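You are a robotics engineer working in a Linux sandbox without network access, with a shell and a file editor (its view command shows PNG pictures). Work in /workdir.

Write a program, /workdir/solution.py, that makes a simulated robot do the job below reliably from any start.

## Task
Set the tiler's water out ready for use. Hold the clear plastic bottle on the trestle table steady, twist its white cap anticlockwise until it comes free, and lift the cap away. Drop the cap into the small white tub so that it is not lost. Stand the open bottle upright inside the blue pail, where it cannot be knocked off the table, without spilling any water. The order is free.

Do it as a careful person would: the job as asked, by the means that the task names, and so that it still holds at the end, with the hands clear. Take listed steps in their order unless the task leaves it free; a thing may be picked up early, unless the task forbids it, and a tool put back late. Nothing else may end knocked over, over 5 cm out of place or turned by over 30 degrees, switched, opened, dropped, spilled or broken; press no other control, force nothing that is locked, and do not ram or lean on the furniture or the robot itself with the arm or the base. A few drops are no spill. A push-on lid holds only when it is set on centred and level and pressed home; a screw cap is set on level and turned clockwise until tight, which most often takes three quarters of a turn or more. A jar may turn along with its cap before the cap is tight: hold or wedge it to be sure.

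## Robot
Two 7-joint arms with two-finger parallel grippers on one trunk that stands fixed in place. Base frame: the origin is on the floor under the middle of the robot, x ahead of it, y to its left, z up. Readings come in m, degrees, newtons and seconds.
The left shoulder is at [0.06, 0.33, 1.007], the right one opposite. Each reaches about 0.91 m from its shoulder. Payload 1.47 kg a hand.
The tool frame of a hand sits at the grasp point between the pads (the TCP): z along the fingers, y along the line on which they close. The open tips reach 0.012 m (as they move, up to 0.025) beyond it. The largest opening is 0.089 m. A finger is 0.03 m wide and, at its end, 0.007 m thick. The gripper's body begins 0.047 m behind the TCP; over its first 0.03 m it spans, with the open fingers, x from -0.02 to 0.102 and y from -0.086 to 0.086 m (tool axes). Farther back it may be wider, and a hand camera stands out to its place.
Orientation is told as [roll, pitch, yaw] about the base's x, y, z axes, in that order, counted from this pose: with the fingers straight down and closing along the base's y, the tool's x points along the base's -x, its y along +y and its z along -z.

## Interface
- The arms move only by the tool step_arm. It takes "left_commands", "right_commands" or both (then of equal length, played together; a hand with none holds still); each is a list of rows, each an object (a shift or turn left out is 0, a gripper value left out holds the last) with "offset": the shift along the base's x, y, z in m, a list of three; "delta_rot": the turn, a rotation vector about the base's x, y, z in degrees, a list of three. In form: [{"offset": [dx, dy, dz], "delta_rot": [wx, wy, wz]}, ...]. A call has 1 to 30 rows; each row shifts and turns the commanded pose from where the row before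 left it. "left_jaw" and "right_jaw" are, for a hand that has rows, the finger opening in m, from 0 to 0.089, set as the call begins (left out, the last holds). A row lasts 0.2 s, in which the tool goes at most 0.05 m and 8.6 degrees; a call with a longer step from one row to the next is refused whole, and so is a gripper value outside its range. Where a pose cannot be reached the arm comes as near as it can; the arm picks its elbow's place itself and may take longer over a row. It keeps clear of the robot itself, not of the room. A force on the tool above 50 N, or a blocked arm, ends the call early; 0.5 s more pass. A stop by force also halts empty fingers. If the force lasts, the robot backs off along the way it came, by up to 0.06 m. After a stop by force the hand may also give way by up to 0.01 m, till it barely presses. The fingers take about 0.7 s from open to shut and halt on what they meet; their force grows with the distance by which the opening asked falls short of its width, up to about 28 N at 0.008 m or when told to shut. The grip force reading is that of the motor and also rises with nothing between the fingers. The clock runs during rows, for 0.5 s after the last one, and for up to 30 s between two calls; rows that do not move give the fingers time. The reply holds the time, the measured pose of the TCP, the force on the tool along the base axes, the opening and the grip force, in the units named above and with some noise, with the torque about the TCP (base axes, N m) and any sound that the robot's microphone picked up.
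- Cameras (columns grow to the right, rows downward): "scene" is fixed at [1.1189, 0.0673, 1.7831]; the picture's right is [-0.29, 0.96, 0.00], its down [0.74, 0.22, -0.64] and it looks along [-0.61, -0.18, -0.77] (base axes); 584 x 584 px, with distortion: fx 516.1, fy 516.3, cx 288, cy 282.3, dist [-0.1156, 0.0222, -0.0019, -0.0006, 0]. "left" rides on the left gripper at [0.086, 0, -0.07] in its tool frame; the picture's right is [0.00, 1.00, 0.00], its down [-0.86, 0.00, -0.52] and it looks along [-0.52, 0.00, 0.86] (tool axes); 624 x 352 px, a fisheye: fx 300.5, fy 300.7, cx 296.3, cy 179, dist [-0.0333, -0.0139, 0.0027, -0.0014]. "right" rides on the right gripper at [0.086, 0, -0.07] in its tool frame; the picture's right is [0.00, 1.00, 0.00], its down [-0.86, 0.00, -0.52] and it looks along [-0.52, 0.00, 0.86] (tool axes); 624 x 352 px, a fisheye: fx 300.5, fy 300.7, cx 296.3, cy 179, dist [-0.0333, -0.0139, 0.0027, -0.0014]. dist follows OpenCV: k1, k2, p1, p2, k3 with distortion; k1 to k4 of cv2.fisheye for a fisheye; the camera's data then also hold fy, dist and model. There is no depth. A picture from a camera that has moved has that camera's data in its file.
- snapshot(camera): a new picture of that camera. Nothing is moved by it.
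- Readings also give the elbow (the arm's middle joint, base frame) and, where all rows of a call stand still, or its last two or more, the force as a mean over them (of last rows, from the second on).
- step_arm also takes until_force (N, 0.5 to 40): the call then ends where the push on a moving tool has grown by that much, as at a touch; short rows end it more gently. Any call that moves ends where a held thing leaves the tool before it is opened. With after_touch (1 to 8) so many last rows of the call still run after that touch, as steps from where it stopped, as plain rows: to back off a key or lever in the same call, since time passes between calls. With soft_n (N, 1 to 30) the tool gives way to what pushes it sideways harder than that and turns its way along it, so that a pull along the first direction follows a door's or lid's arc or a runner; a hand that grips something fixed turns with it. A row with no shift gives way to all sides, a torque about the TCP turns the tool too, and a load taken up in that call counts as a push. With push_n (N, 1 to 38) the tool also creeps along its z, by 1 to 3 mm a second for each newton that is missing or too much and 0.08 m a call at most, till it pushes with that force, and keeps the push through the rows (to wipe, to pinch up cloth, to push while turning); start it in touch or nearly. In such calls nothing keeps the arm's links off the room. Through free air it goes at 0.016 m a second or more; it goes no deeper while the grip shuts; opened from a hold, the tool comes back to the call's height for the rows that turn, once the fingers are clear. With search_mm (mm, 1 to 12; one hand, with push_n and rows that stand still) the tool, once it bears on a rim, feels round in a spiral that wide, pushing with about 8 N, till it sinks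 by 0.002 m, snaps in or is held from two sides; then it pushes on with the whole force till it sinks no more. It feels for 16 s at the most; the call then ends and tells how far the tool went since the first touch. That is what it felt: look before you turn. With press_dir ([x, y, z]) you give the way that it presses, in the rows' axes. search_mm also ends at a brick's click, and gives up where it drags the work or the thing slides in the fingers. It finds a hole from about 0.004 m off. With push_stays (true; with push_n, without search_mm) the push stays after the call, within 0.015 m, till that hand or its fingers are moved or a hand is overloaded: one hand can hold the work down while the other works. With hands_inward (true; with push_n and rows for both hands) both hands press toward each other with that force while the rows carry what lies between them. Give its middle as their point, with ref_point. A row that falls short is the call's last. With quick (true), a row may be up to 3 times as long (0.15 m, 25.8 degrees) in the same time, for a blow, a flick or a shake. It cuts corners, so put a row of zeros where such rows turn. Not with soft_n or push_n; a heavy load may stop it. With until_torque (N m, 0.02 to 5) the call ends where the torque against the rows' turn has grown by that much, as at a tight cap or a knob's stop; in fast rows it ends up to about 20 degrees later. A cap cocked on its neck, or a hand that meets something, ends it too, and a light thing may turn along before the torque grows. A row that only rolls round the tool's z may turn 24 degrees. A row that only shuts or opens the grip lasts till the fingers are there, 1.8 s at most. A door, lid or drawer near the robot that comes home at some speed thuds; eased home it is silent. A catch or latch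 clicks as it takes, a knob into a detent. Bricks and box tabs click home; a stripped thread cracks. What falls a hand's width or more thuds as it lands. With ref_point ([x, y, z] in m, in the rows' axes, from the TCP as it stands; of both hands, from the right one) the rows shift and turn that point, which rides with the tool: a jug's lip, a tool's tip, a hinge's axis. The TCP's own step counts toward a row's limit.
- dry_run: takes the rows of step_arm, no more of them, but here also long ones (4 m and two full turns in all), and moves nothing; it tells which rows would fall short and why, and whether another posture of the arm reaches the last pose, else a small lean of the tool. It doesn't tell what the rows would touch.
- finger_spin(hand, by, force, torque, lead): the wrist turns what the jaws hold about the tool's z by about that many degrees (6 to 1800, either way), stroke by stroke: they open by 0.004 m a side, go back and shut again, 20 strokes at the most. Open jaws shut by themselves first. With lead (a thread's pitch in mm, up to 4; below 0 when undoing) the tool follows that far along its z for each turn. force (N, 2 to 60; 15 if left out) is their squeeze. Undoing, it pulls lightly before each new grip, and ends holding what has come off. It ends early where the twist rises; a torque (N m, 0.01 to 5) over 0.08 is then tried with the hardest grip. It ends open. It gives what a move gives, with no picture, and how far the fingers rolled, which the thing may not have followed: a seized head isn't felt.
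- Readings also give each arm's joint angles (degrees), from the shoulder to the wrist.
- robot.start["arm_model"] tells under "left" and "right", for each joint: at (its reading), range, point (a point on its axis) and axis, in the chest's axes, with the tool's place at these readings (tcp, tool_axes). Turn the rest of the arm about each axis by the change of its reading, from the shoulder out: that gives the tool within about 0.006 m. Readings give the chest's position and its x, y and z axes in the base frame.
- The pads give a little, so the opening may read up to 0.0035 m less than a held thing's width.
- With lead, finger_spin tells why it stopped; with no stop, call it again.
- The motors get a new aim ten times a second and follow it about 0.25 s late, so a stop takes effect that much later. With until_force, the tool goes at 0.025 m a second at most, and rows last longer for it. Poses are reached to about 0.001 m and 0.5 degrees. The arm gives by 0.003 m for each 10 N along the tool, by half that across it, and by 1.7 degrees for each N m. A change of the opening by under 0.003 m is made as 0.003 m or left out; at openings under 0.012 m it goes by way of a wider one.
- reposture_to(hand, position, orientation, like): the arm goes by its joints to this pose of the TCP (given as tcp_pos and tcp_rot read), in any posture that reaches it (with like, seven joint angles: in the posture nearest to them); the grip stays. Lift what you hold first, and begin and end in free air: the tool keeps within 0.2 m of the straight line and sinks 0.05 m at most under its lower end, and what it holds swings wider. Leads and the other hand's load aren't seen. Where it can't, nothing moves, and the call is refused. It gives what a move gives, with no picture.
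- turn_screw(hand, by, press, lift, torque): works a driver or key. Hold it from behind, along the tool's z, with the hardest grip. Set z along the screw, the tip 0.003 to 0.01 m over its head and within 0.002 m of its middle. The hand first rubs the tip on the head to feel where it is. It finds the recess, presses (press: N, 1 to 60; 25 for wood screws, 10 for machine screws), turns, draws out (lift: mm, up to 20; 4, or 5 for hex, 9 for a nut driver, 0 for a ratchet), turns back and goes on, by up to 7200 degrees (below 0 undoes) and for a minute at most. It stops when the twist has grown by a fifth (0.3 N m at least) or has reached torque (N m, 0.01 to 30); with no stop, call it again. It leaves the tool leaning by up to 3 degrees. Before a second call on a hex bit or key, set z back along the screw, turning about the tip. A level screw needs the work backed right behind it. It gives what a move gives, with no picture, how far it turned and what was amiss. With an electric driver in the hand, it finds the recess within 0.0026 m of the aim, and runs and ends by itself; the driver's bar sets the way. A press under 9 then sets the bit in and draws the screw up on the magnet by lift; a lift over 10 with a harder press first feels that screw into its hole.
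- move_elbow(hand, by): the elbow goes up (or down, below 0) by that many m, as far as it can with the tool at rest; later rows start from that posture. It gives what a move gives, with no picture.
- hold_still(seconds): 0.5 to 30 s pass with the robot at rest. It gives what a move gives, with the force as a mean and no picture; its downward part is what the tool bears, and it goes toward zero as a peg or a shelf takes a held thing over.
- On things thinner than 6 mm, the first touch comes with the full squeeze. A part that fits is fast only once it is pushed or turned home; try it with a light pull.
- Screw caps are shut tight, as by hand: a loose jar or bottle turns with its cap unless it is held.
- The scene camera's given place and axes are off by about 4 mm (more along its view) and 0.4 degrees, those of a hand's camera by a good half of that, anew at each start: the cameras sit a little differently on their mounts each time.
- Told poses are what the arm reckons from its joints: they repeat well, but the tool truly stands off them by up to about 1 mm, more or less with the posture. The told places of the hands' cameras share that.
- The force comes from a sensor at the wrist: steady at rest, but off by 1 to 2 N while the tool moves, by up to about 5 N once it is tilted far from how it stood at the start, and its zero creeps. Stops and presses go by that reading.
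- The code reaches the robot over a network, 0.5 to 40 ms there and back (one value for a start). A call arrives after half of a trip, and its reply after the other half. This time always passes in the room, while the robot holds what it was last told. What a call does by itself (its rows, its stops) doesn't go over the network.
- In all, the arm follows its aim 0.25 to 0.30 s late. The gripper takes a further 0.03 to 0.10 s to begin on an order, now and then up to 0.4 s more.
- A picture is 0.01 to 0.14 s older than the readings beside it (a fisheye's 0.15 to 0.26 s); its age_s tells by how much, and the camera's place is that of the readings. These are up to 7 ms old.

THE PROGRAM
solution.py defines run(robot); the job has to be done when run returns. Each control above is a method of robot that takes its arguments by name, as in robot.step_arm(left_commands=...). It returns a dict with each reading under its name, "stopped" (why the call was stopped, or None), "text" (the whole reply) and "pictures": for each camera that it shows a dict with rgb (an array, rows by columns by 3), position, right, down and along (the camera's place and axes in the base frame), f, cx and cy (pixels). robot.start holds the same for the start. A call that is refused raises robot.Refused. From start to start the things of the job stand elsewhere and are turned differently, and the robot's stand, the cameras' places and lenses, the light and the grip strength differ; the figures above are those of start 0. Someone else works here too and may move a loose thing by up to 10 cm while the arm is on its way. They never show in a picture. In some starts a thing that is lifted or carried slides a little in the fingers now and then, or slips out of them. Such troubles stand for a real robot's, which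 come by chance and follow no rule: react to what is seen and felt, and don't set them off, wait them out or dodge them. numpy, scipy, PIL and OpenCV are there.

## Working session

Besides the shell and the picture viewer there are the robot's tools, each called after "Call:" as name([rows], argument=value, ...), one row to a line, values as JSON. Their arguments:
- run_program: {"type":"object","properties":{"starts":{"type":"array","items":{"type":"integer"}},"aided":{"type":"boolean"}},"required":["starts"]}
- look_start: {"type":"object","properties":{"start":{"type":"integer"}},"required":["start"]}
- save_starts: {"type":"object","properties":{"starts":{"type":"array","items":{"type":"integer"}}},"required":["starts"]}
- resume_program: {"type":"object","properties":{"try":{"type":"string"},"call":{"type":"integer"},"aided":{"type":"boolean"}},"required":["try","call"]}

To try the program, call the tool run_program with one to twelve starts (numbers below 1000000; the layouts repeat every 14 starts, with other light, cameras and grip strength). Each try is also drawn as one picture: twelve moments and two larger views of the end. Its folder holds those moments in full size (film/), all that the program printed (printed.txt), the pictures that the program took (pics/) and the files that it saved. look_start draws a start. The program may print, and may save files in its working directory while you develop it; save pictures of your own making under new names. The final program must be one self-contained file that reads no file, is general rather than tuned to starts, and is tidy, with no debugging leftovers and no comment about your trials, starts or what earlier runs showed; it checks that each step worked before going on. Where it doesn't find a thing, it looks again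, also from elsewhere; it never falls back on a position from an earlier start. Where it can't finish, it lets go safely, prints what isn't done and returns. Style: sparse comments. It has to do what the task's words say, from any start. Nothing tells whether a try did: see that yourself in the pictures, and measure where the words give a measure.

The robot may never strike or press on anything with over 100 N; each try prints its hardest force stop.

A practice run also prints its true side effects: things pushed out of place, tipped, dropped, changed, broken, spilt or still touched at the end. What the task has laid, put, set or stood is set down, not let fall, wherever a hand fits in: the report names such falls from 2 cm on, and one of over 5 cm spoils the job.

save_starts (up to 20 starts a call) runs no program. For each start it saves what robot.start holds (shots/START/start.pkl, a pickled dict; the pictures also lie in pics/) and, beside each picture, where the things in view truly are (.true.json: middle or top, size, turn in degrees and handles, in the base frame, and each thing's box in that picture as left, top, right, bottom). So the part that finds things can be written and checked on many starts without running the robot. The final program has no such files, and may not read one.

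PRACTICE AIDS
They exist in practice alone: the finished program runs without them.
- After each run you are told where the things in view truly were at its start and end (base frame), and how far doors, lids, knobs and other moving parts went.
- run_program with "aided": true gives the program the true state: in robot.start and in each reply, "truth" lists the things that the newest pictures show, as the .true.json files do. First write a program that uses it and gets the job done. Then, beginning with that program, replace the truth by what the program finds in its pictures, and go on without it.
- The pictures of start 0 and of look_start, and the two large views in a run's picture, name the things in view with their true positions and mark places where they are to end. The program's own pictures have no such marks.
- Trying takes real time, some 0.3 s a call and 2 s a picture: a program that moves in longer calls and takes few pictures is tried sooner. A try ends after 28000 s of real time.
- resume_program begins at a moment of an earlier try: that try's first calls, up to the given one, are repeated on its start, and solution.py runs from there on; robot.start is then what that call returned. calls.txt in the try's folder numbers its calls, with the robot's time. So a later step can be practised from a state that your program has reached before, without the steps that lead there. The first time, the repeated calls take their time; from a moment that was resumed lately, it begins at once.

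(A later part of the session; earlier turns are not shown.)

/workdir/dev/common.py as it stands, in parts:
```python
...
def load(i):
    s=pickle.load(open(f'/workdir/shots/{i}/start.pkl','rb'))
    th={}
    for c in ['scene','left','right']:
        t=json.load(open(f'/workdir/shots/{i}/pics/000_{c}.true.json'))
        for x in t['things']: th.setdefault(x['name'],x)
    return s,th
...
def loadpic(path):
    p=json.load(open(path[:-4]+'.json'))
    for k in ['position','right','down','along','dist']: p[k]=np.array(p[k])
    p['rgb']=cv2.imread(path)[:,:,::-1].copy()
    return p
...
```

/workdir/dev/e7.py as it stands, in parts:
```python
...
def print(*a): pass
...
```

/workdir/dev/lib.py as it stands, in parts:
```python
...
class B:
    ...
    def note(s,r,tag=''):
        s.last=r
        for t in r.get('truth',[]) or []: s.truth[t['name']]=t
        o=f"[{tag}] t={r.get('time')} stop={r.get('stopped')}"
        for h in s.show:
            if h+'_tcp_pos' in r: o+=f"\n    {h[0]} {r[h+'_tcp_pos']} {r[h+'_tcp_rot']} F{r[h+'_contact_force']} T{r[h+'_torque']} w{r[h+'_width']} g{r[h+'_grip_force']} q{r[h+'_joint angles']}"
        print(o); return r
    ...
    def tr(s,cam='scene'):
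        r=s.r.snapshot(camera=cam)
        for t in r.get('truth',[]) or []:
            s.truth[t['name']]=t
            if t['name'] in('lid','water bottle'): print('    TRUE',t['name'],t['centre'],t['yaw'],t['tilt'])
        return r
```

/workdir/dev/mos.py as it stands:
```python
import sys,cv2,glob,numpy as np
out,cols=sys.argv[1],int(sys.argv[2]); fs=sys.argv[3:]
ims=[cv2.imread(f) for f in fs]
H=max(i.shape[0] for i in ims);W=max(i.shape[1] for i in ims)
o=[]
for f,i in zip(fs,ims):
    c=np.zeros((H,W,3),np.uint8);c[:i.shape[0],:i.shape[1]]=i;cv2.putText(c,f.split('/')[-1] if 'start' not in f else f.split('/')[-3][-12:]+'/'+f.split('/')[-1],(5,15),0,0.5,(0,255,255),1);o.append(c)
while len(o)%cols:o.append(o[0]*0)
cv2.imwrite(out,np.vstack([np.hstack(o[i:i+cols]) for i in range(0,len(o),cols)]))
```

View /workdir/runs/010_start11/film.png

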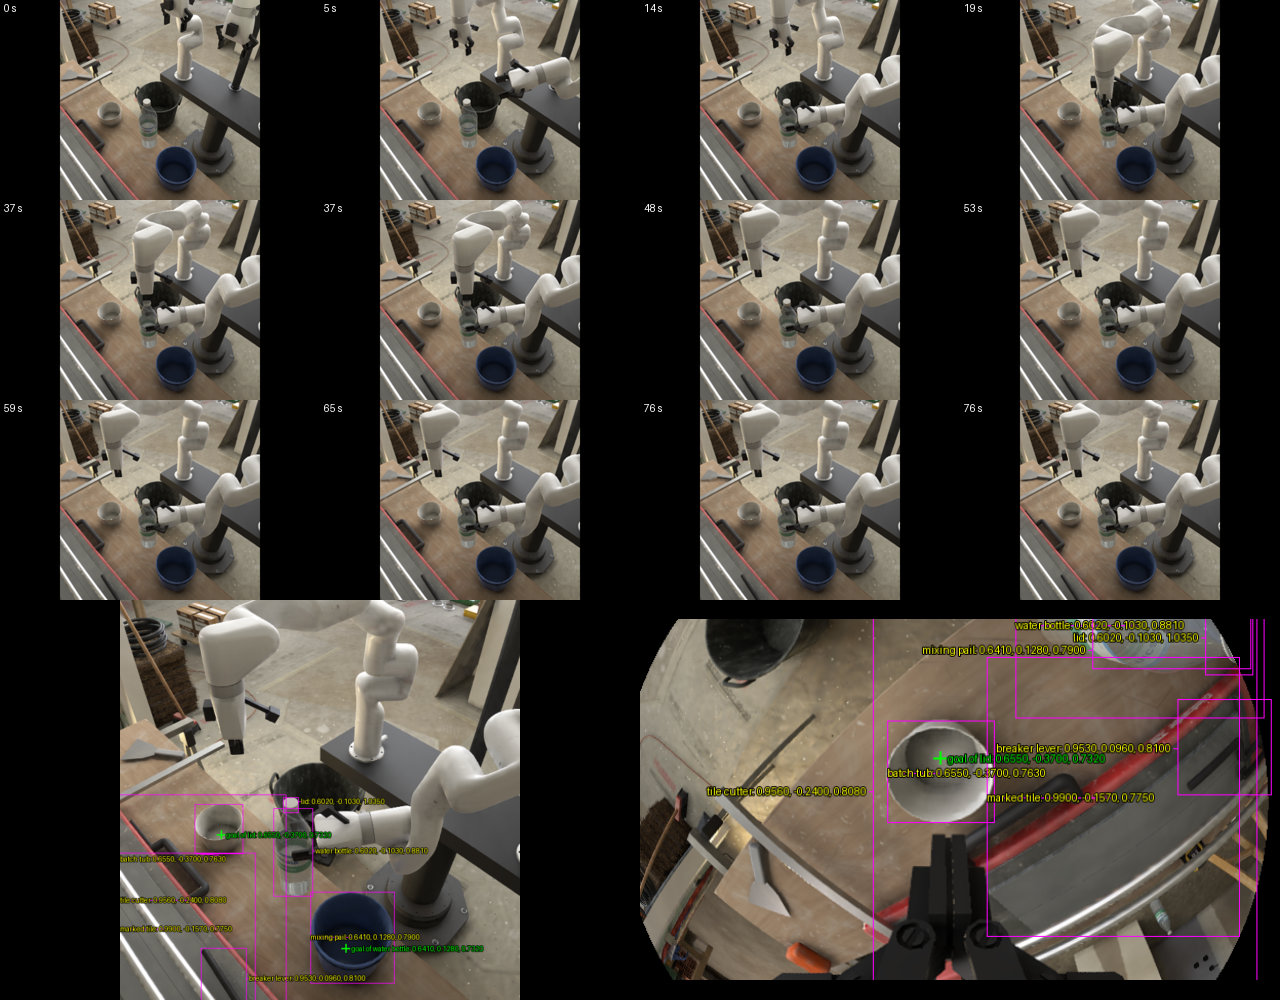

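```bash
cd /workdir; head -16 runs/010_start11/calls.txt; head -16 runs/010_start9/calls.txt | tr '\n' ';'
```

```text
1 1.8 s step_arm
2 5.2 s reposture_to
3 6.8 s step_arm
4 6.8 s snapshot
5 8.6 s step_arm
6 12.1 s step_arm
7 14.2 s step_arm
8 14.2 s snapshot
9 16.1 s step_arm
10 19.2 s step_arm
11 36.6 s finger_spin
12 36.6 s snapshot
13 37.5 s step_arm
14 39.5 s step_arm
15 40.7 s step_arm
16 41.4 s step_arm
1 1.8 s step_arm;2 5.3 s reposture_to;3 6.9 s step_arm;4 6.9 s snapshot;5 8.6 s step_arm;6 12.2 s step_arm;7 13.7 s step_arm;8 13.7 s snapshot;9 16.1 s step_arm;10 17.4 s step_arm;11 50.3 s finger_spin;12 50.3 s snapshot;13 51.8 s step_arm;14 53.8 s step_arm;15 54.9 s step_arm;16 55.7 s step_arm;
```

```bash
cd /workdir; cat > dev/e8.py <<'E'
def run(robot):
    b=B(robot); b.note(robot.hold_still(seconds=0.5)); b.tr('right'); b.tr()
    r=b.note(robot.finger_spin(hand='right',by=-900,force=25,torque=1.0,lead=-3),'spin'); b.tr('right')
E
cat dev/lib.py dev/e8.py > solution.py
```

```text
(no output)
```

Call:
resume_program(try="runs/010_start11", call=10, aided=true)

```text
start 11: the program ran to its end; ended at 36 s after 5 calls; force stops 0; side effects: bottle a is still touched; bottle a/cap is still touched; picture: runs/011_start11/film.png
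truly, at the start (base frame, m): water bottle middle [0.597, -0.099, 0.881], turned 94.0 degrees; lid middle [0.597, -0.099, 1.035], turned 94.0 degrees; batch tub middle [0.655, -0.37, 0.763], turned -120.0 degrees; mixing pail middle [0.641, 0.128, 0.79], turned -120.0 degrees
truly, at the end (base frame, m): water bottle middle [0.597, -0.098, 0.882], turned 96.0 degrees; lid middle [0.598, -0.098, 1.035], turned 96.0 degrees; batch tub middle [0.655, -0.37, 0.763], turned -120.0 degrees; mixing pail middle [0.641, 0.128, 0.79], turned -120.0 degrees; breaker lever middle [0.953, 0.096, 0.81], turned to -0.0 degrees (shut 0.0, open 9.0); marked tile middle [0.99, -0.157, 0.775], turned -90.0 degrees; tile cutter middle [0.956, -0.24, 0.808], turned -90.0 degrees
truly, parts that move: breaker lever turns from 0 (shut) to 9 (open) degrees: -0 at the start, -0 to -0 on the way, -0 at the end
[start] t=19.2 stop=None
    l [0.5944, -0.0969, 0.9082] [0.2, 81.9, 141.8] F[0.1, 1.8, 0.7] T[0.03, 0.02, -0.03] w0.0812 g6.0 q[37.2, 46.8, 1.9, 115.3, 0.3, -63.9, -1.5]
    r [0.5976, -0.1006, 1.0494] [-0.2, 0.0, -45.1] F[0.1, -1.7, 2.6] T[-0.02, -0.05, -0.03] w0.0568 g0.1 q[59.3, 31.0, -53.2, 73.1, 24.3, 87.5, -125.7]
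[] t=20.2 stop=None
    l [0.5943, -0.0969, 0.9082] [0.2, 81.9, 141.7] F[0.2, 1.8, 0.7] T[0.01, 0.04, -0.08] w0.0808 g5.6 q[37.2, 46.7, 1.9, 115.3, 0.3, -63.9, -1.5]
    r [0.5973, -0.1003, 1.0492] [-0.1, 0.0, -45.1] F[0.3, -1.4, 2.6] T[-0.03, -0.03, -0.02] w0.0568 g0.5 q[59.3, 30.9, -53.2, 73.2, 24.3, 87.4, -125.8]
    TRUE water bottle [0.597, -0.099, 0.882] 95.0 0
    TRUE lid [0.597, -0.099, 1.035] 95.0 0
    TRUE water bottle [0.597, -0.099, 0.882] 95.0 0
    TRUE lid [0.597, -0.099, 1.035] 95.0 0
[spin] t=36.1 stop=the grip shut on nothing
    l [0.5952, -0.0962, 0.9076] [-1.1, 81.9, 140.4] F[0.1, 0.2, 0.3] T[0.1, -0.04, -0.06] w0.0808 g5.2 q[37.2, 46.8, 1.8, 115.2, 0.1, -63.9, -1.5]
    r [0.5917, -0.1078, 1.0661] [0.0, -0.2, -34.7] F[-0.1, -0.2, 0.4] T[0.0, 0.0, 0.01] w0.0 g22.3 q[57.6, 27.6, -49.9, 73.3, 20.6, 88.1, -134.7]
    TRUE water bottle [0.597, -0.098, 0.882] 96.0 0
    TRUE lid [0.598, -0.098, 1.035] 96.0 0
```

```bash
cd /workdir; ls runs/011_start11/pics/*.png; python3 dev/mos.py pics/a.png 2 $(ls runs/011_start11/pics/*right.png | tail -2)
```

```text
runs/011_start11/pics/016_right.png
runs/011_start11/pics/017_scene.png
runs/011_start11/pics/020_right.png
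```

View /workdir/pics/a.png

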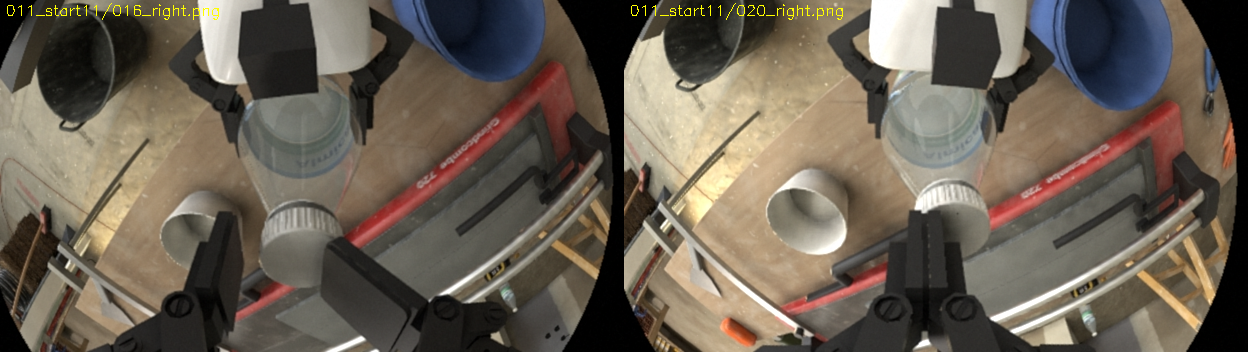

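```bash
cd /workdir; cat > dev/vis.py <<'E'
import cv2
import numpy as np

TABLE_Z = 0.725


def project(pic, points):
    """Pixels of base-frame points, and which of them the picture shows."""
    rel = points - pic["position"]
    x, y, z = (rel @ np.asarray(pic[k]) for k in ("right", "down", "along"))
    k = pic["dist"]
    if pic["model"] == "fisheye":
        r = np.hypot(x, y) + 1e-9
        t = np.arctan2(r, z)
        s = t * np.polyval([k[3], k[2], k[1], k[0], 1], t * t) / r
        u, v, ahead = x * s, y * s, t < 1.05
    else:
        x, y = x / np.maximum(z, 1e-3), y / np.maximum(z, 1e-3)
        r2 = x * x + y * y
        s = np.polyval([k[4], k[1], k[0], 1], r2)
        u = x * s + 2 * k[2] * x * y + k[3] * (r2 + 2 * x * x)
        v = y * s + 2 * k[3] * x * y + k[2] * (r2 + 2 * y * y)
        ahead = r2 < 1.2
    u, v = pic["f"] * u + pic["cx"], pic["fy"] * v + pic["cy"]
    rows, cols = pic["rgb"].shape[:2]
    return u, v, ahead & (u > 1) & (u < cols - 2) & (v > 1) & (v < rows - 2)


class Grid:
    """A level patch of the base frame, on which pictures are laid out as seen from above."""

    def __init__(self, centre, half, cell):
        self.cell = cell
        axes = [c + cell * np.arange(-round(h / cell), round(h / cell) + 1)
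                for c, h in zip(centre, np.broadcast_to(half, 2))]
        self.xy = np.stack(np.meshgrid(*axes, indexing="ij"), -1)

    def view(self, pic, z):
        """Logarithmic colours of the picture on the plane at height z, and where they are valid."""
        u, v, shown = project(pic, np.dstack([self.xy, np.full(self.xy.shape[:2], z)]))
        colour = np.log(cv2.GaussianBlur(pic["rgb"].astype(np.float32), (0, 0), 0.6) + 12)
        u, v = np.where(shown, u, 0).astype(np.float32), np.where(shown, v, 0).astype(np.float32)
        return cv2.remap(colour, u, v, cv2.INTER_LINEAR), shown

    def kernel(self, inner, outer):
        n = int(outer / self.cell) + 2
        x, y = np.mgrid[-n:n + 1, -n:n + 1] * self.cell
        r = np.hypot(x, y)
        weight = np.clip(np.minimum(r - inner, outer - r) / self.cell + 1, 0, 1)
        return weight / weight.sum(), np.arctan2(y, x)

    def mean(self, values, inner, outer):
        """Mean of the values in a ring about each cell."""
        return cv2.filter2D(values.astype(np.float32), -1, self.kernel(inner, outer)[0],
                            borderType=cv2.BORDER_CONSTANT)

    def circle(self, view, radius):
        """For each cell, the share of a circle about it that runs along edges (0 to 1)."""
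        colour, shown = view
        colour = cv2.GaussianBlur(colour, (0, 0), 0.8)
        gx, gy = np.gradient(colour, axis=(0, 1))
        energy = (gx * gx + gy * gy).sum(-1)
        scale = cv2.erode(shown.astype(np.uint8), np.ones((7, 7))) / (energy + 0.003)
        weight, angle = self.kernel(radius, radius)
        terms = ((gx * gx - gy * gy, np.cos(2 * angle)), (2 * gx * gy, np.sin(2 * angle)))
        return sum(cv2.filter2D((t.sum(-1) * scale).astype(np.float32), -1, weight * c,
                                borderType=cv2.BORDER_CONSTANT) for t, c in terms)
E
cat > dev/data.py <<'E'
import json,glob,os
from common import *
def run_items(d):
    log=json.load(open(d+'/log.json')); out=[]
    fs=sorted(f for f in glob.glob(d+'/pics/*.png') if not os.path.basename(f).startswith('000'))
    assert len(fs)==len(log),(d,len(fs),len(log))
    for f,l in zip(fs,log): out.append((f,l))
    return out
E
cd dev; python3 -c "
from data import *; from vis import *
np.set_printoptions(precision=2,suppress=True,linewidth=200)
items=[x for s in [0,1,3,5] for x in run_items(f'../runs/006_start{s}')]
print([(l['tag'],l['cam']) for f,l in items[:22]])
def scan(name,tags,zs,rs,cell,slack):
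    out=np.zeros((len(zs),len(rs)));n=0
    for f,l in items:
        if (l['tag'],l['cam']) in tags:
            p=loadpic(f); c=l['truth'][name]['centre'][:2]; g=Grid(c,max(rs)+0.01,cell); m=g.xy.shape[0]//2; k=int(slack/cell); n+=1
            for i,z in enumerate(zs):
                v=g.view(p,z)
                for j,r in enumerate(rs): out[i,j]+=g.circle(v,r)[m-k:m+k+1,m-k:m+k+1].max()
    print(name,'r',np.array(rs)*1000)
    for z,o in zip(zs,out/n): print(f'{z:.3f}',o)
scan('water bottle',[('far','left'),('near','left')],np.arange(0.835,0.912,0.002),[0.042,0.043,0.044,0.045,0.046],0.001,0)
scan('mixing pail',[('survey','left'),('survey','right')],np.arange(0.845,0.862,0.004),np.arange(0.076,0.09,0.002),0.002,0.002)
scan('batch tub',[('survey','right'),('tub','right'),('away','right')],np.arange(0.793,0.808,0.004),np.arange(0.060,0.072,0.001),0.0015,0.0016)
scan('lid',[('cap0','right'),('cap1','right')],np.arange(1.039,1.044,0.002),np.arange(0.015,0.0181,0.0005),0.0004,0.004)
"; cd ..; python3 dev/mos.py pics/a.png 3 $(ls runs/006_start1/pics/*left.png runs/006_start1/pics/*right.png | grep -v 000)
```

```text
[('survey', 'right'), ('survey', 'left'), ('survey', 'scene'), ('far', 'left'), ('near', 'left'), ('astride', 'left'), ('pl_gripped', 'scene'), ('pl_gripped', 'right'), ('pl_set', 'scene'), ('cap0', 'right'), ('cap1', 'right'), ('cap2', 'right'), ('off', 'right'), ('tub', 'right'), ('tub', 'scene'), ('dropped', 'right'), ('away', 'right'), ('away', 'scene'), ('pl_over', 'right'), ('pl_over', 'scene'), ('pl_over', 'left'), ('pl_end', 'left')]
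water bottle r [42. 43. 44. 45. 46.]
0.835 [0.22 0.24 0.25 0.25 0.22]
0.837 [0.22 0.26 0.31 0.31 0.23]
0.839 [0.24 0.31 0.34 0.3  0.23]
0.841 [0.28 0.32 0.31 0.29 0.25]
0.843 [0.28 0.29 0.29 0.29 0.26]
0.845 [0.25 0.26 0.27 0.27 0.25]
0.847 [0.23 0.24 0.25 0.25 0.25]
0.849 [0.23 0.21 0.22 0.24 0.25]
0.851 [0.25 0.21 0.21 0.24 0.24]
0.853 [0.28 0.24 0.22 0.21 0.21]
0.855 [0.31 0.29 0.23 0.2  0.21]
0.857 [0.32 0.3  0.27 0.23 0.22]
0.859 [0.32 0.33 0.32 0.29 0.26]
0.861 [0.31 0.36 0.37 0.36 0.33]
0.863 [0.31 0.37 0.43 0.44 0.4 ]
0.865 [0.34 0.4  0.48 0.48 0.42]
0.867 [0.38 0.44 0.47 0.49 0.42]
0.869 [0.38 0.45 0.45 0.44 0.39]
0.871 [0.36 0.41 0.4  0.38 0.36]
0.873 [0.3  0.33 0.35 0.34 0.35]
0.875 [0.23 0.25 0.3  0.32 0.34]
0.877 [0.16 0.21 0.27 0.31 0.32]
0.879 [0.13 0.18 0.24 0.27 0.28]
0.881 [0.13 0.15 0.19 0.23 0.24]
0.883 [0.15 0.12 0.14 0.19 0.23]
0.885 [0.18 0.13 0.12 0.17 0.23]
0.887 [0.2  0.17 0.16 0.17 0.2 ]
0.889 [0.22 0.22 0.22 0.19 0.17]
0.891 [0.26 0.26 0.26 0.23 0.17]
0.893 [0.3  0.29 0.29 0.25 0.2 ]
0.895 [0.32 0.3  0.3  0.29 0.28]
0.897 [0.3  0.31 0.34 0.36 0.35]
0.899 [0.33 0.35 0.39 0.41 0.39]
0.901 [0.38 0.4  0.41 0.43 0.4 ]
0.903 [0.4  0.43 0.43 0.43 0.41]
0.905 [0.38 0.41 0.45 0.45 0.43]
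0.907 [0.35 0.4  0.46 0.48 0.44]
0.909 [0.34 0.41 0.45 0.46 0.43]
0.911 [0.34 0.4  0.41 0.41 0.38]
mixing pail r [76. 78. 80. 82. 84. 86. 88.]
0.845 [0.4  0.42 0.41 0.4  0.44 0.47 0.49]
0.849 [0.4  0.44 0.47 0.57 0.64 0.65 0.61]
0.853 [0.32 0.43 0.59 0.72 0.76 0.74 0.68]
0.857 [0.26 0.41 0.62 0.72 0.75 0.72 0.64]
0.861 [0.27 0.34 0.48 0.56 0.58 0.57 0.52]
batch tub r [60. 61. 62. 63. 64. 65. 66. 67. 68. 69. 70. 71.]
0.793 [0.37 0.39 0.41 0.42 0.44 0.47 0.48 0.48 0.48 0.45 0.44 0.42]
0.797 [0.33 0.38 0.42 0.45 0.49 0.53 0.57 0.6  0.6  0.57 0.51 0.45]
0.801 [0.29 0.35 0.4  0.47 0.55 0.61 0.65 0.65 0.63 0.56 0.48 0.39]
0.805 [0.32 0.35 0.4  0.47 0.54 0.6  0.62 0.59 0.52 0.46 0.36 0.29]
lid r [15.  15.5 16.  16.5 17.  17.5 18. ]
1.039 [0.44 0.56 0.66 0.66 0.58 0.48 0.42]
1.041 [0.5  0.64 0.7  0.64 0.53 0.45 0.39]
1.043 [0.58 0.69 0.69 0.59 0.48 0.41 0.37]
```

View /workdir/pics/a.png

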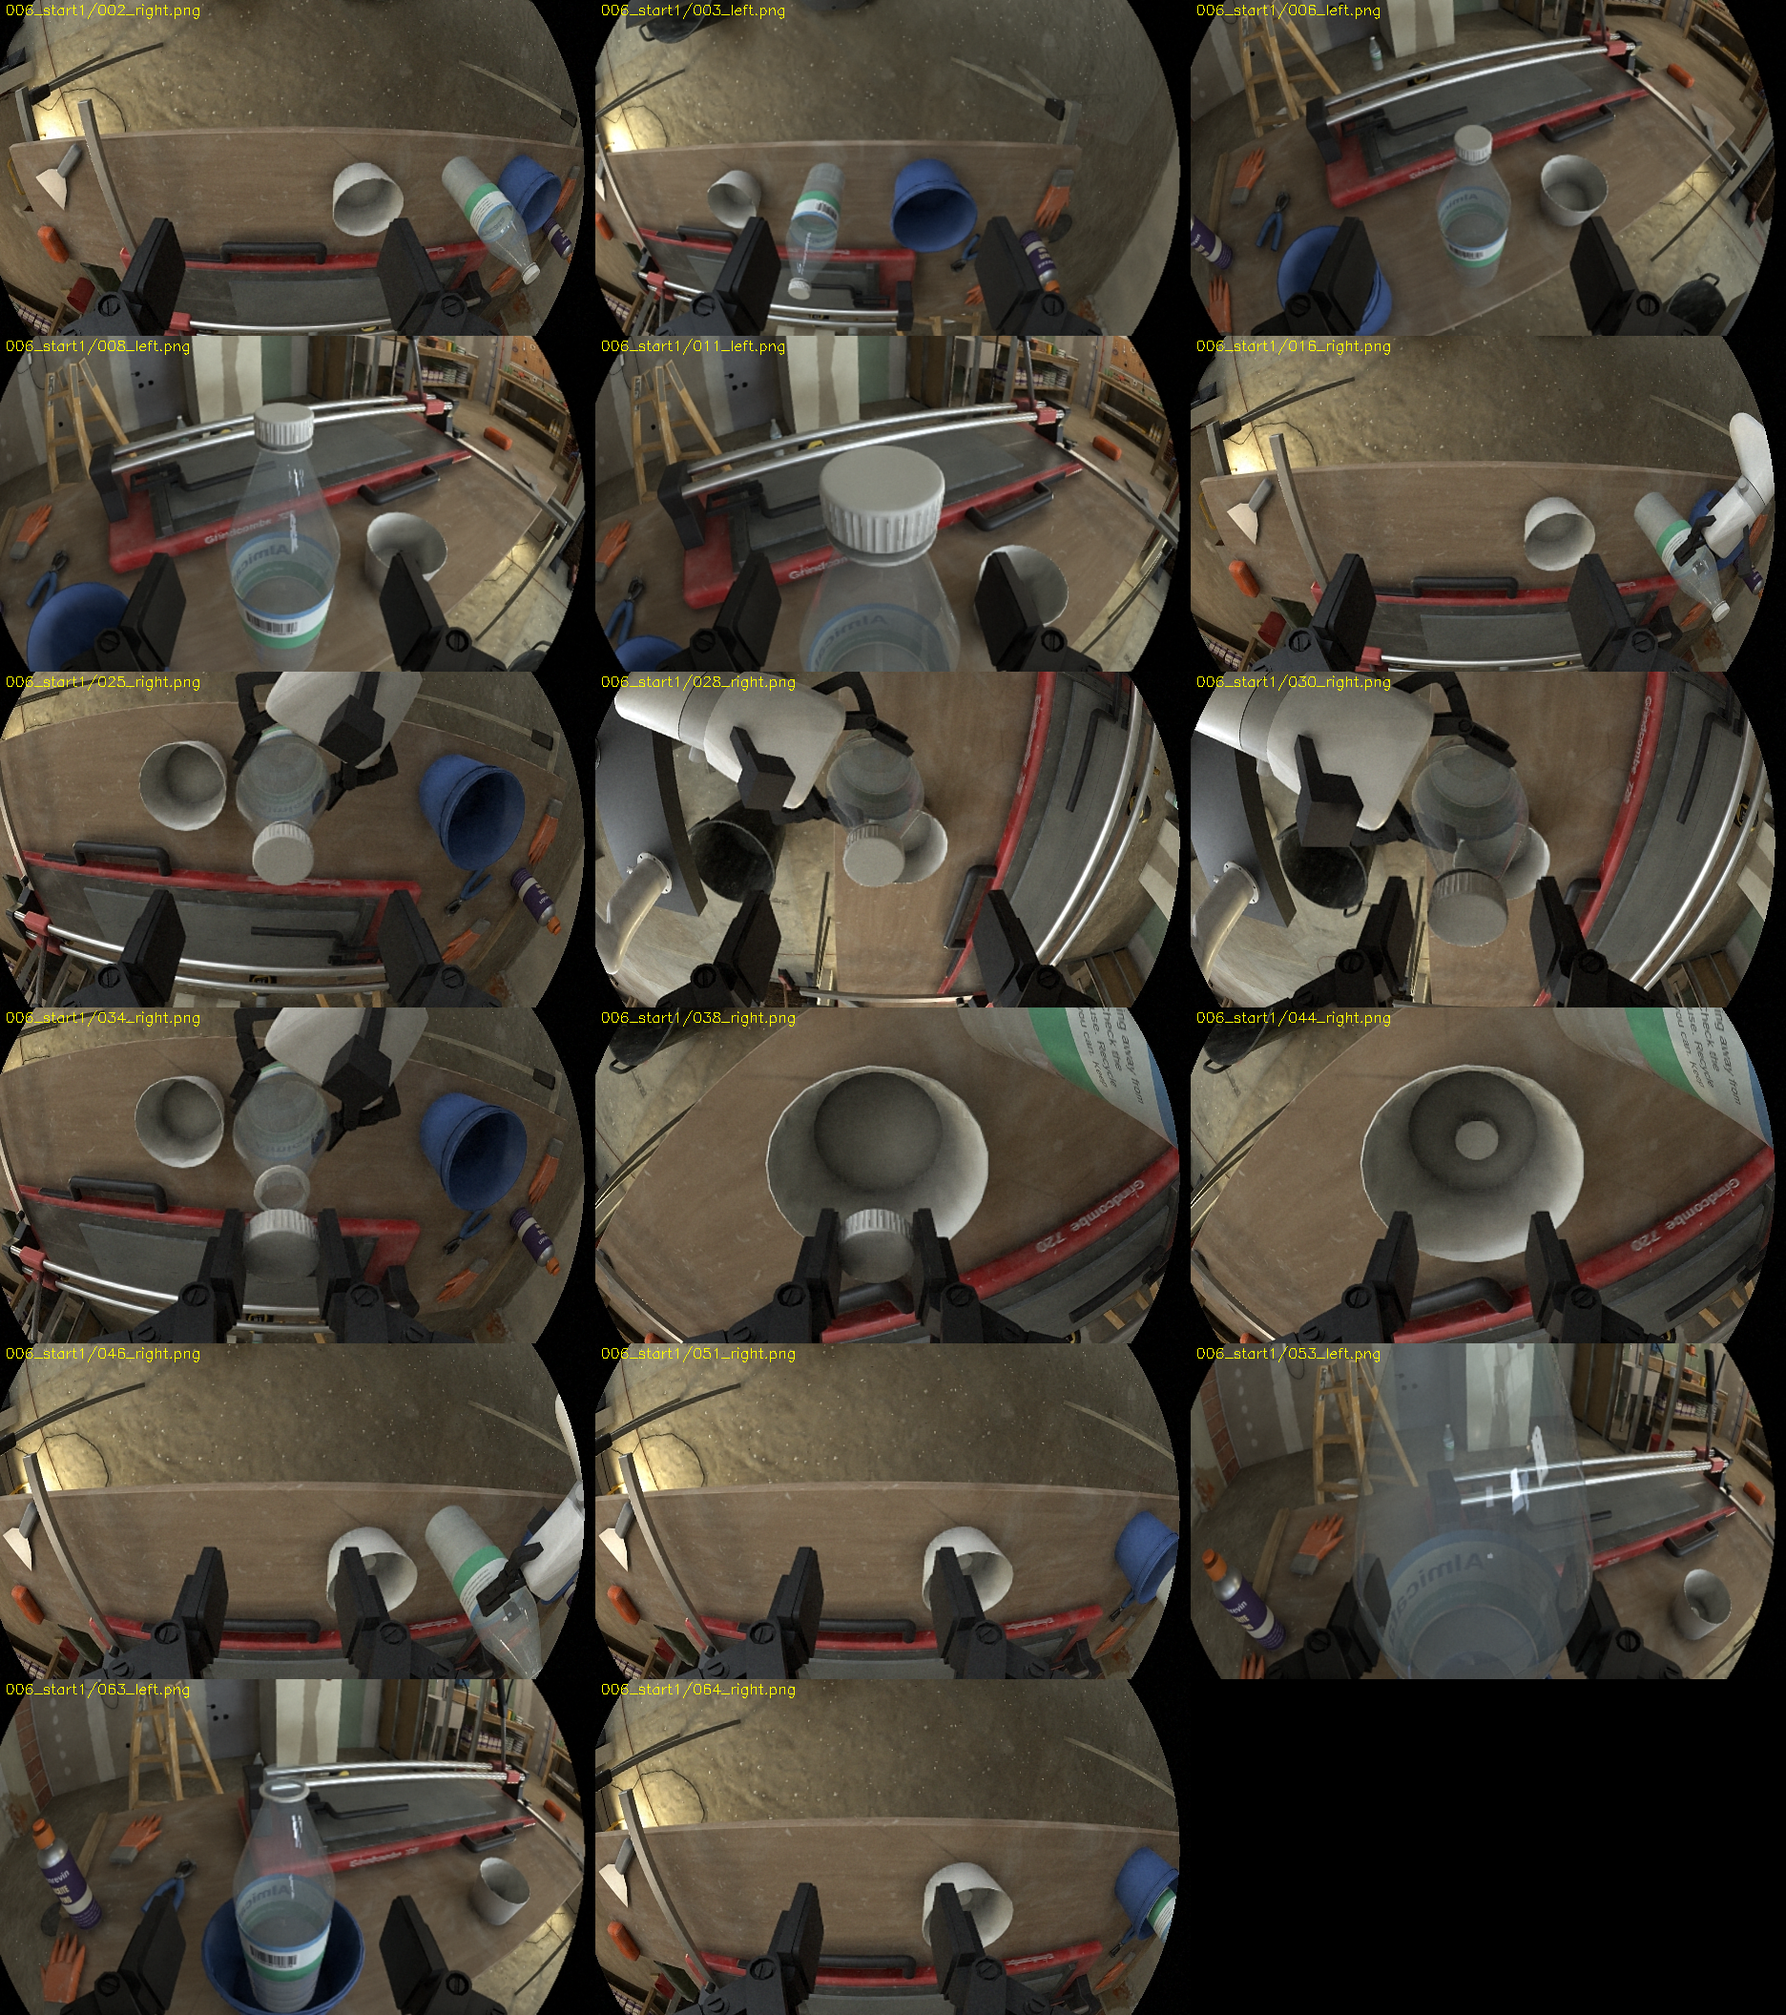

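Call:
save_starts(starts=[20,21,22,23,24,25,26,27,28,29,30,31,32,33,34,35,36,37,38,39])

```text
shots/20: start.pkl, pics/000_scene.true.json, pics/000_right.true.json, pics/000_left.true.json
shots/21: start.pkl, pics/000_scene.true.json, pics/000_right.true.json, pics/000_left.true.json
shots/22: start.pkl, pics/000_scene.true.json, pics/000_right.true.json, pics/000_left.true.json
shots/23: start.pkl, pics/000_scene.true.json, pics/000_right.true.json, pics/000_left.true.json
shots/24: start.pkl, pics/000_scene.true.json, pics/000_right.true.json, pics/000_left.true.json
shots/25: start.pkl, pics/000_scene.true.json, pics/000_right.true.json, pics/000_left.true.json
shots/26: start.pkl, pics/000_scene.true.json, pics/000_right.true.json, pics/000_left.true.json
shots/27: start.pkl, pics/000_scene.true.json, pics/000_right.true.json, pics/000_left.true.json
shots/28: start.pkl, pics/000_scene.true.json, pics/000_right.true.json, pics/000_left.true.json
shots/29: start.pkl, pics/000_scene.true.json, pics/000_right.true.json, pics/000_left.true.json
shots/30: start.pkl, pics/000_scene.true.json, pics/000_right.true.json, pics/000_left.true.json
shots/31: start.pkl, pics/000_scene.true.json, pics/000_right.true.json, pics/000_left.true.json
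shots/32: start.pkl, pics/000_scene.true.json, pics/000_right.true.json, pics/000_left.true.json
shots/33: start.pkl, pics/000_scene.true.json, pics/000_right.true.json, pics/000_left.true.json
shots/34: start.pkl, pics/000_scene.true.json, pics/000_right.true.json, pics/000_left.true.json
shots/35: start.pkl, pics/000_scene.true.json, pics/000_right.true.json, pics/000_left.true.json
shots/36: start.pkl, pics/000_scene.true.json, pics/000_right.true.json, pics/000_left.true.json
shots/37: start.pkl, pics/000_scene.true.json, pics/000_right.true.json, pics/000_left.true.json
shots/38: start.pkl, pics/000_scene.true.json, pics/000_right.true.json, pics/000_left.true.json
shots/39: start.pkl, pics/000_scene.true.json, pics/000_right.true.json, pics/000_left.true.json
```

```bash
cd /workdir; cat >> dev/vis.py <<'E'


BOTTLE_R, LABEL_EDGES, LABEL_GREEN = 0.0445, (0.114, 0.141, 0.175, 0.182), 0.128
CAP_R, CAP_H, CAP_TOP = 0.016, 0.013, TABLE_Z + 0.316
TUB_R, TUB_RIM = 0.0665, TABLE_Z + 0.076
PAIL_R, PAIL_RIM = 0.0835, TABLE_Z + 0.130


def ramp(values, low, high):
    return np.clip((values - low) / (high - low), 0, 1)


def bottle_score(grid, pic, foot=TABLE_Z):
    edges = np.mean([grid.circle(grid.view(pic, foot + h), BOTTLE_R) for h in LABEL_EDGES], axis=0)
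    colour, shown = grid.view(pic, foot + LABEL_GREEN)
    green = ramp(colour[..., 1] - colour[..., [0, 2]].max(-1), 0.04, 0.16) * shown
    return edges * ramp(grid.mean(green, BOTTLE_R, BOTTLE_R), 0.05, 0.3)


def pail_score(grid, pic):
    colour, shown = view = grid.view(pic, PAIL_RIM)
    blue = ramp(colour[..., 2] - colour[..., 0], 0.1, 0.35) * shown
    return grid.circle(view, PAIL_R) * ramp(grid.mean(blue, 0.8 * PAIL_R, 0.95 * PAIL_R), 0.2, 0.65)


def pale(view):
    colour, shown = view
    return ramp(np.ptp(colour, axis=-1), 0.45, 0.3) * ramp(colour.mean(-1), 3.7, 4.1) * shown


def tub_score(grid, pic):
    view = grid.view(pic, TUB_RIM)
    return grid.circle(view, TUB_R) * ramp(grid.mean(pale(view), 0.75 * TUB_R, 0.95 * TUB_R), 0.2, 0.6)


def cap_score(grid, pic, top=CAP_TOP):
    view = grid.view(pic, top)
    return grid.circle(view, CAP_R) * ramp(grid.mean(pale(view), 0, 0.85 * CAP_R), 0.2, 0.6)


def peak(grid, score):
    """Place and height of the score's highest point."""
    top = np.unravel_index(np.argmax(score), score.shape)
    close = np.linalg.norm(grid.xy - grid.xy[top], axis=-1) < 3.5 * grid.cell
    weight = np.maximum(score - 0.85 * score[top], 0) * close + 1e-9 * close
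    return np.tensordot(weight, grid.xy, 2) / weight.sum(), float(score[top])
E
cat > dev/t1.py <<'E'
from data import *; from vis import *
import time,sys
np.set_printoptions(precision=1,suppress=True,linewidth=200)
F={'water bottle':bottle_score,'mixing pail':pail_score,'batch tub':tub_score}
g=Grid((0.65,-0.05),(0.3,0.65),0.002)
res={}
for i in range(40):
    s,th=load(i); line=f'{i:2d}'
    for n,f in F.items():
        c=np.array(th[n]['centre'][:2]); far=np.linalg.norm(g.xy-c,axis=-1)>0.03
        line+=' |'
        for cam in ['scene','left','right']:
            t=time.time(); sc=f(g,s['pictures'][cam]); p,v=peak(g,np.where(far,0,sc)); o=sc[far].max(); dt=time.time()-t
            line+=f' {v:.2f}/{o:.2f}({np.linalg.norm(p-c)*1000:2.0f})'
    print(line)
print(dt)
E
cd dev; python3 t1.py
```

```text
 0 | 0.54/0.02( 6) 0.42/0.05( 4) 0.54/0.07( 4) | 0.92/0.44( 4) 0.90/0.43( 2) 0.87/0.45( 3) | 0.77/0.40( 4) 0.67/0.35( 8) 0.76/0.41( 3)
 1 | 0.64/0.07(10) 0.52/0.06( 1) 0.56/0.07( 2) | 0.89/0.45(13) 0.89/0.29( 2) 0.71/0.26( 1) | 0.90/0.48( 7) 0.66/0.42( 4) 0.81/0.41( 3)
 2 | 0.60/0.09( 7) 0.48/0.05( 1) 0.48/0.07( 5) | 0.62/0.23( 7) 0.91/0.32( 3) 0.62/0.28( 3) | 0.91/0.53( 5) 0.73/0.40( 5) 0.82/0.43( 2)
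 3 | 0.52/0.07( 4) 0.52/0.04( 3) 0.52/0.06( 1) | 0.84/0.39( 3) 0.73/0.30( 1) 0.79/0.32( 4) | 0.84/0.39( 6) 0.76/0.34( 4) 0.80/0.39( 1)
 4 | 0.37/0.03(14) 0.47/0.07( 6) 0.44/0.08( 7) | 0.94/0.27(12) 0.87/0.28( 6) 0.70/0.30( 4) | 0.59/0.35(17) 0.64/0.41( 9) 0.86/0.42( 4)
 5 | 0.53/0.07( 5) 0.47/0.06( 4) 0.46/0.06( 4) | 0.87/0.37( 6) 0.91/0.34( 1) 0.82/0.34( 4) | 0.84/0.44( 5) 0.74/0.44( 4) 0.82/0.43( 3)
 6 | 0.50/0.08( 5) 0.28/0.09( 3) 0.48/0.09( 5) | 0.90/0.41( 3) 0.88/0.33( 5) 0.48/0.35( 5) | 0.83/0.46( 3) 0.71/0.42( 8) 0.76/0.38( 4)
 7 | 0.59/0.03( 9) 0.25/0.05( 4) 0.52/0.07( 3) | 0.91/0.51( 8) 0.88/0.32( 1) 0.66/0.22( 2) | 0.78/0.37(10) 0.77/0.42( 1) 0.57/0.33( 5)
 8 | 0.55/0.05(16) 0.52/0.07( 5) 0.47/0.09( 2) | 0.91/0.41(16) 0.91/0.38( 2) 0.71/0.26( 5) | 0.75/0.45(15) 0.71/0.40( 5) 0.79/0.37( 6)
 9 | 0.54/0.04( 6) 0.50/0.05( 9) 0.51/0.06( 8) | 0.90/0.38(10) 0.89/0.44( 6) 0.85/0.47( 7) | 0.81/0.47( 7) 0.70/0.32(10) 0.78/0.40( 6)
10 | 0.58/0.04(14) 0.35/0.09( 1) 0.52/0.05( 6) | 0.92/0.56(13) 0.90/0.31( 2) 0.80/0.37( 4) | 0.78/0.31(17) 0.76/0.46( 4) 0.83/0.37( 4)
11 | 0.67/0.04( 8) 0.52/0.06( 4) 0.54/0.09( 3) | 0.93/0.42( 6) 0.89/0.28( 2) 0.73/0.26( 1) | 0.76/0.35( 9) 0.73/0.32( 3) 0.80/0.36( 2)
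12 | 0.58/0.02( 1) 0.52/0.08( 1) 0.52/0.09( 5) | 0.92/0.33( 2) 0.91/0.30( 4) 0.77/0.33( 5) | 0.79/0.34( 6) 0.76/0.34( 3) 0.85/0.36( 4)
13 | 0.58/0.08( 2) 0.54/0.04( 5) 0.46/0.07( 6) | 0.79/0.33( 1) 0.89/0.42( 2) 0.85/0.38( 4) | 0.87/0.47( 0) 0.76/0.35( 6) 0.84/0.44( 2)
14 | 0.67/0.09( 9) 0.51/0.05( 5) 0.50/0.07( 4) | 0.92/0.39( 8) 0.90/0.36( 2) 0.83/0.37( 8) | 0.70/0.33(11) 0.68/0.34(13) 0.77/0.37( 5)
15 | 0.65/0.04( 4) 0.45/0.10( 5) 0.60/0.07( 3) | 0.90/0.35( 4) 0.87/0.30( 3) 0.78/0.32( 8) | 0.69/0.35( 4) 0.79/0.39( 5) 0.81/0.38( 3)
16 | 0.59/0.06( 6) 0.32/0.09( 7) 0.40/0.09( 4) | 0.80/0.34( 5) 0.88/0.34( 3) 0.77/0.31( 2) | 0.88/0.46( 4) 0.68/0.34( 5) 0.85/0.42( 4)
17 | 0.51/0.07( 5) 0.31/0.05( 6) 0.51/0.07( 4) | 0.83/0.34( 5) 0.69/0.29( 4) 0.74/0.31( 9) | 0.89/0.47( 4) 0.73/0.44( 9) 0.78/0.37( 6)
18 | 0.55/0.01( 6) 0.49/0.07(10) 0.49/0.07( 4) | 0.91/0.43( 4) 0.89/0.39( 6) 0.68/0.30( 5) | 0.75/0.35( 8) 0.54/0.41(11) 0.86/0.39( 4)
19 | 0.59/0.03( 4) 0.25/0.07( 3) 0.49/0.15( 9) | 0.92/0.39( 4) 0.88/0.29( 6) 0.83/0.38( 6) | 0.70/0.30( 3) 0.69/0.32( 6) 0.82/0.39( 5)
20 | 0.65/0.05( 4) 0.44/0.07( 2) 0.49/0.08( 7) | 0.96/0.36( 3) 0.91/0.32( 2) 0.73/0.29( 5) | 0.70/0.40( 6) 0.76/0.47( 4) 0.81/0.36( 4)
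21 | 0.64/0.04( 8) 0.24/0.05( 6) 0.47/0.09( 6) | 0.92/0.31(10) 0.88/0.34( 3) 0.62/0.30( 5) | 0.67/0.31( 7) 0.70/0.40( 3) 0.80/0.40( 4)
22 | 0.62/0.07( 4) 0.44/0.07( 5) 0.54/0.07( 3) | 0.89/0.40( 1) 0.92/0.44( 5) 0.86/0.43( 4) | 0.70/0.40( 8) 0.73/0.42( 5) 0.86/0.38( 3)
23 | 0.60/0.04( 7) 0.53/0.05( 7) 0.50/0.07( 3) | 0.95/0.37( 8) 0.91/0.43( 4) 0.71/0.32( 0) | 0.68/0.36(11) 0.76/0.35( 9) 0.77/0.34( 4)
24 | 0.57/0.06( 8) 0.51/0.06( 6) 0.48/0.08( 5) | 0.71/0.35(10) 0.91/0.34( 4) 0.70/0.32( 2) | 0.88/0.40( 7) 0.74/0.31( 7) 0.83/0.38( 4)
25 | 0.68/0.24(22) 0.45/0.06( 0) 0.53/0.09( 4) | 0.95/0.36(18) 0.89/0.26( 2) 0.74/0.30( 3) | 0.68/0.67(28) 0.75/0.39( 4) 0.80/0.40( 2)
26 | 0.52/0.02(14) 0.53/0.08( 6) 0.48/0.07( 2) | 0.89/0.52(13) 0.91/0.29( 2) 0.79/0.28( 5) | 0.80/0.32(17) 0.77/0.43( 5) 0.83/0.36( 1)
27 | 0.53/0.07( 2) 0.39/0.04( 7) 0.46/0.07( 9) | 0.76/0.36( 0) 0.91/0.48( 4) 0.87/0.46( 7) | 0.87/0.48( 1) 0.75/0.31( 7) 0.79/0.46( 4)
28 | 0.12/0.00( 6) 0.47/0.05( 2) 0.53/0.07( 4) | 0.89/0.46( 6) 0.90/0.38( 6) 0.83/0.32( 6) | 0.69/0.31(14) 0.70/0.36( 5) 0.77/0.35( 6)
29 | 0.56/0.08( 3) 0.49/0.06( 6) 0.61/0.06( 5) | 0.77/0.28( 2) 0.89/0.32( 3) 0.82/0.36( 2) | 0.88/0.49( 1) 0.76/0.41( 3) 0.87/0.46( 3)
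30 | 0.67/0.04( 8) 0.51/0.05( 6) 0.40/0.11( 1) | 0.93/0.36( 8) 0.89/0.37( 2) 0.67/0.33( 3) | 0.58/0.31(11) 0.69/0.40( 5) 0.84/0.41( 2)
31 | 0.58/0.04( 6) 0.49/0.06( 7) 0.54/0.06( 6) | 0.91/0.43( 2) 0.71/0.33( 6) 0.80/0.36( 6) | 0.67/0.34(10) 0.75/0.33( 8) 0.79/0.35( 4)
32 | 0.51/0.06( 5) 0.47/0.07( 3) 0.45/0.08( 5) | 0.73/0.30( 8) 0.89/0.30( 5) 0.63/0.33( 4) | 0.84/0.41( 7) 0.82/0.41( 8) 0.89/0.38( 2)
33 | 0.54/0.11(13) 0.24/0.05( 4) 0.49/0.07( 6) | 0.86/0.32(20) 0.89/0.27( 2) 0.74/0.29(10) | 0.84/0.44(11) 0.80/0.41( 4) 0.81/0.35( 6)
34 | 0.64/0.04( 1) 0.43/0.08( 7) 0.49/0.08( 4) | 0.92/0.35( 1) 0.87/0.36( 5) 0.60/0.31( 4) | 0.53/0.33( 3) 0.74/0.38( 4) 0.75/0.35( 4)
35 | 0.62/0.07( 6) 0.14/0.04( 5) 0.48/0.09( 3) | 0.94/0.36( 7) 0.90/0.31( 2) 0.65/0.28( 2) | 0.60/0.35(10) 0.71/0.30( 2) 0.60/0.37( 4)
36 | 0.48/0.04(11) 0.56/0.06( 6) 0.53/0.07( 7) | 0.90/0.46( 9) 0.88/0.29( 4) 0.75/0.29( 7) | 0.75/0.35(14) 0.76/0.37( 7) 0.78/0.34( 6)
37 | 0.66/0.07(10) 0.50/0.06( 2) 0.56/0.07( 7) | 0.94/0.34( 9) 0.91/0.39( 2) 0.82/0.45( 8) | 0.69/0.38(14) 0.74/0.33( 6) 0.84/0.42( 2)
38 | 0.62/0.04( 2) 0.49/0.06( 5) 0.48/0.06( 2) | 0.90/0.41( 1) 0.93/0.39( 3) 0.67/0.37( 3) | 0.76/0.37( 4) 0.76/0.40( 4) 0.87/0.43( 3)
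39 | 0.61/0.08( 9) 0.35/0.07( 5) 0.51/0.09( 5) | 0.91/0.30(11) 0.91/0.42( 4) 0.64/0.31( 4) | 0.65/0.34(10) 0.78/0.32( 3) 0.84/0.40( 1)
0.06737995147705078
```

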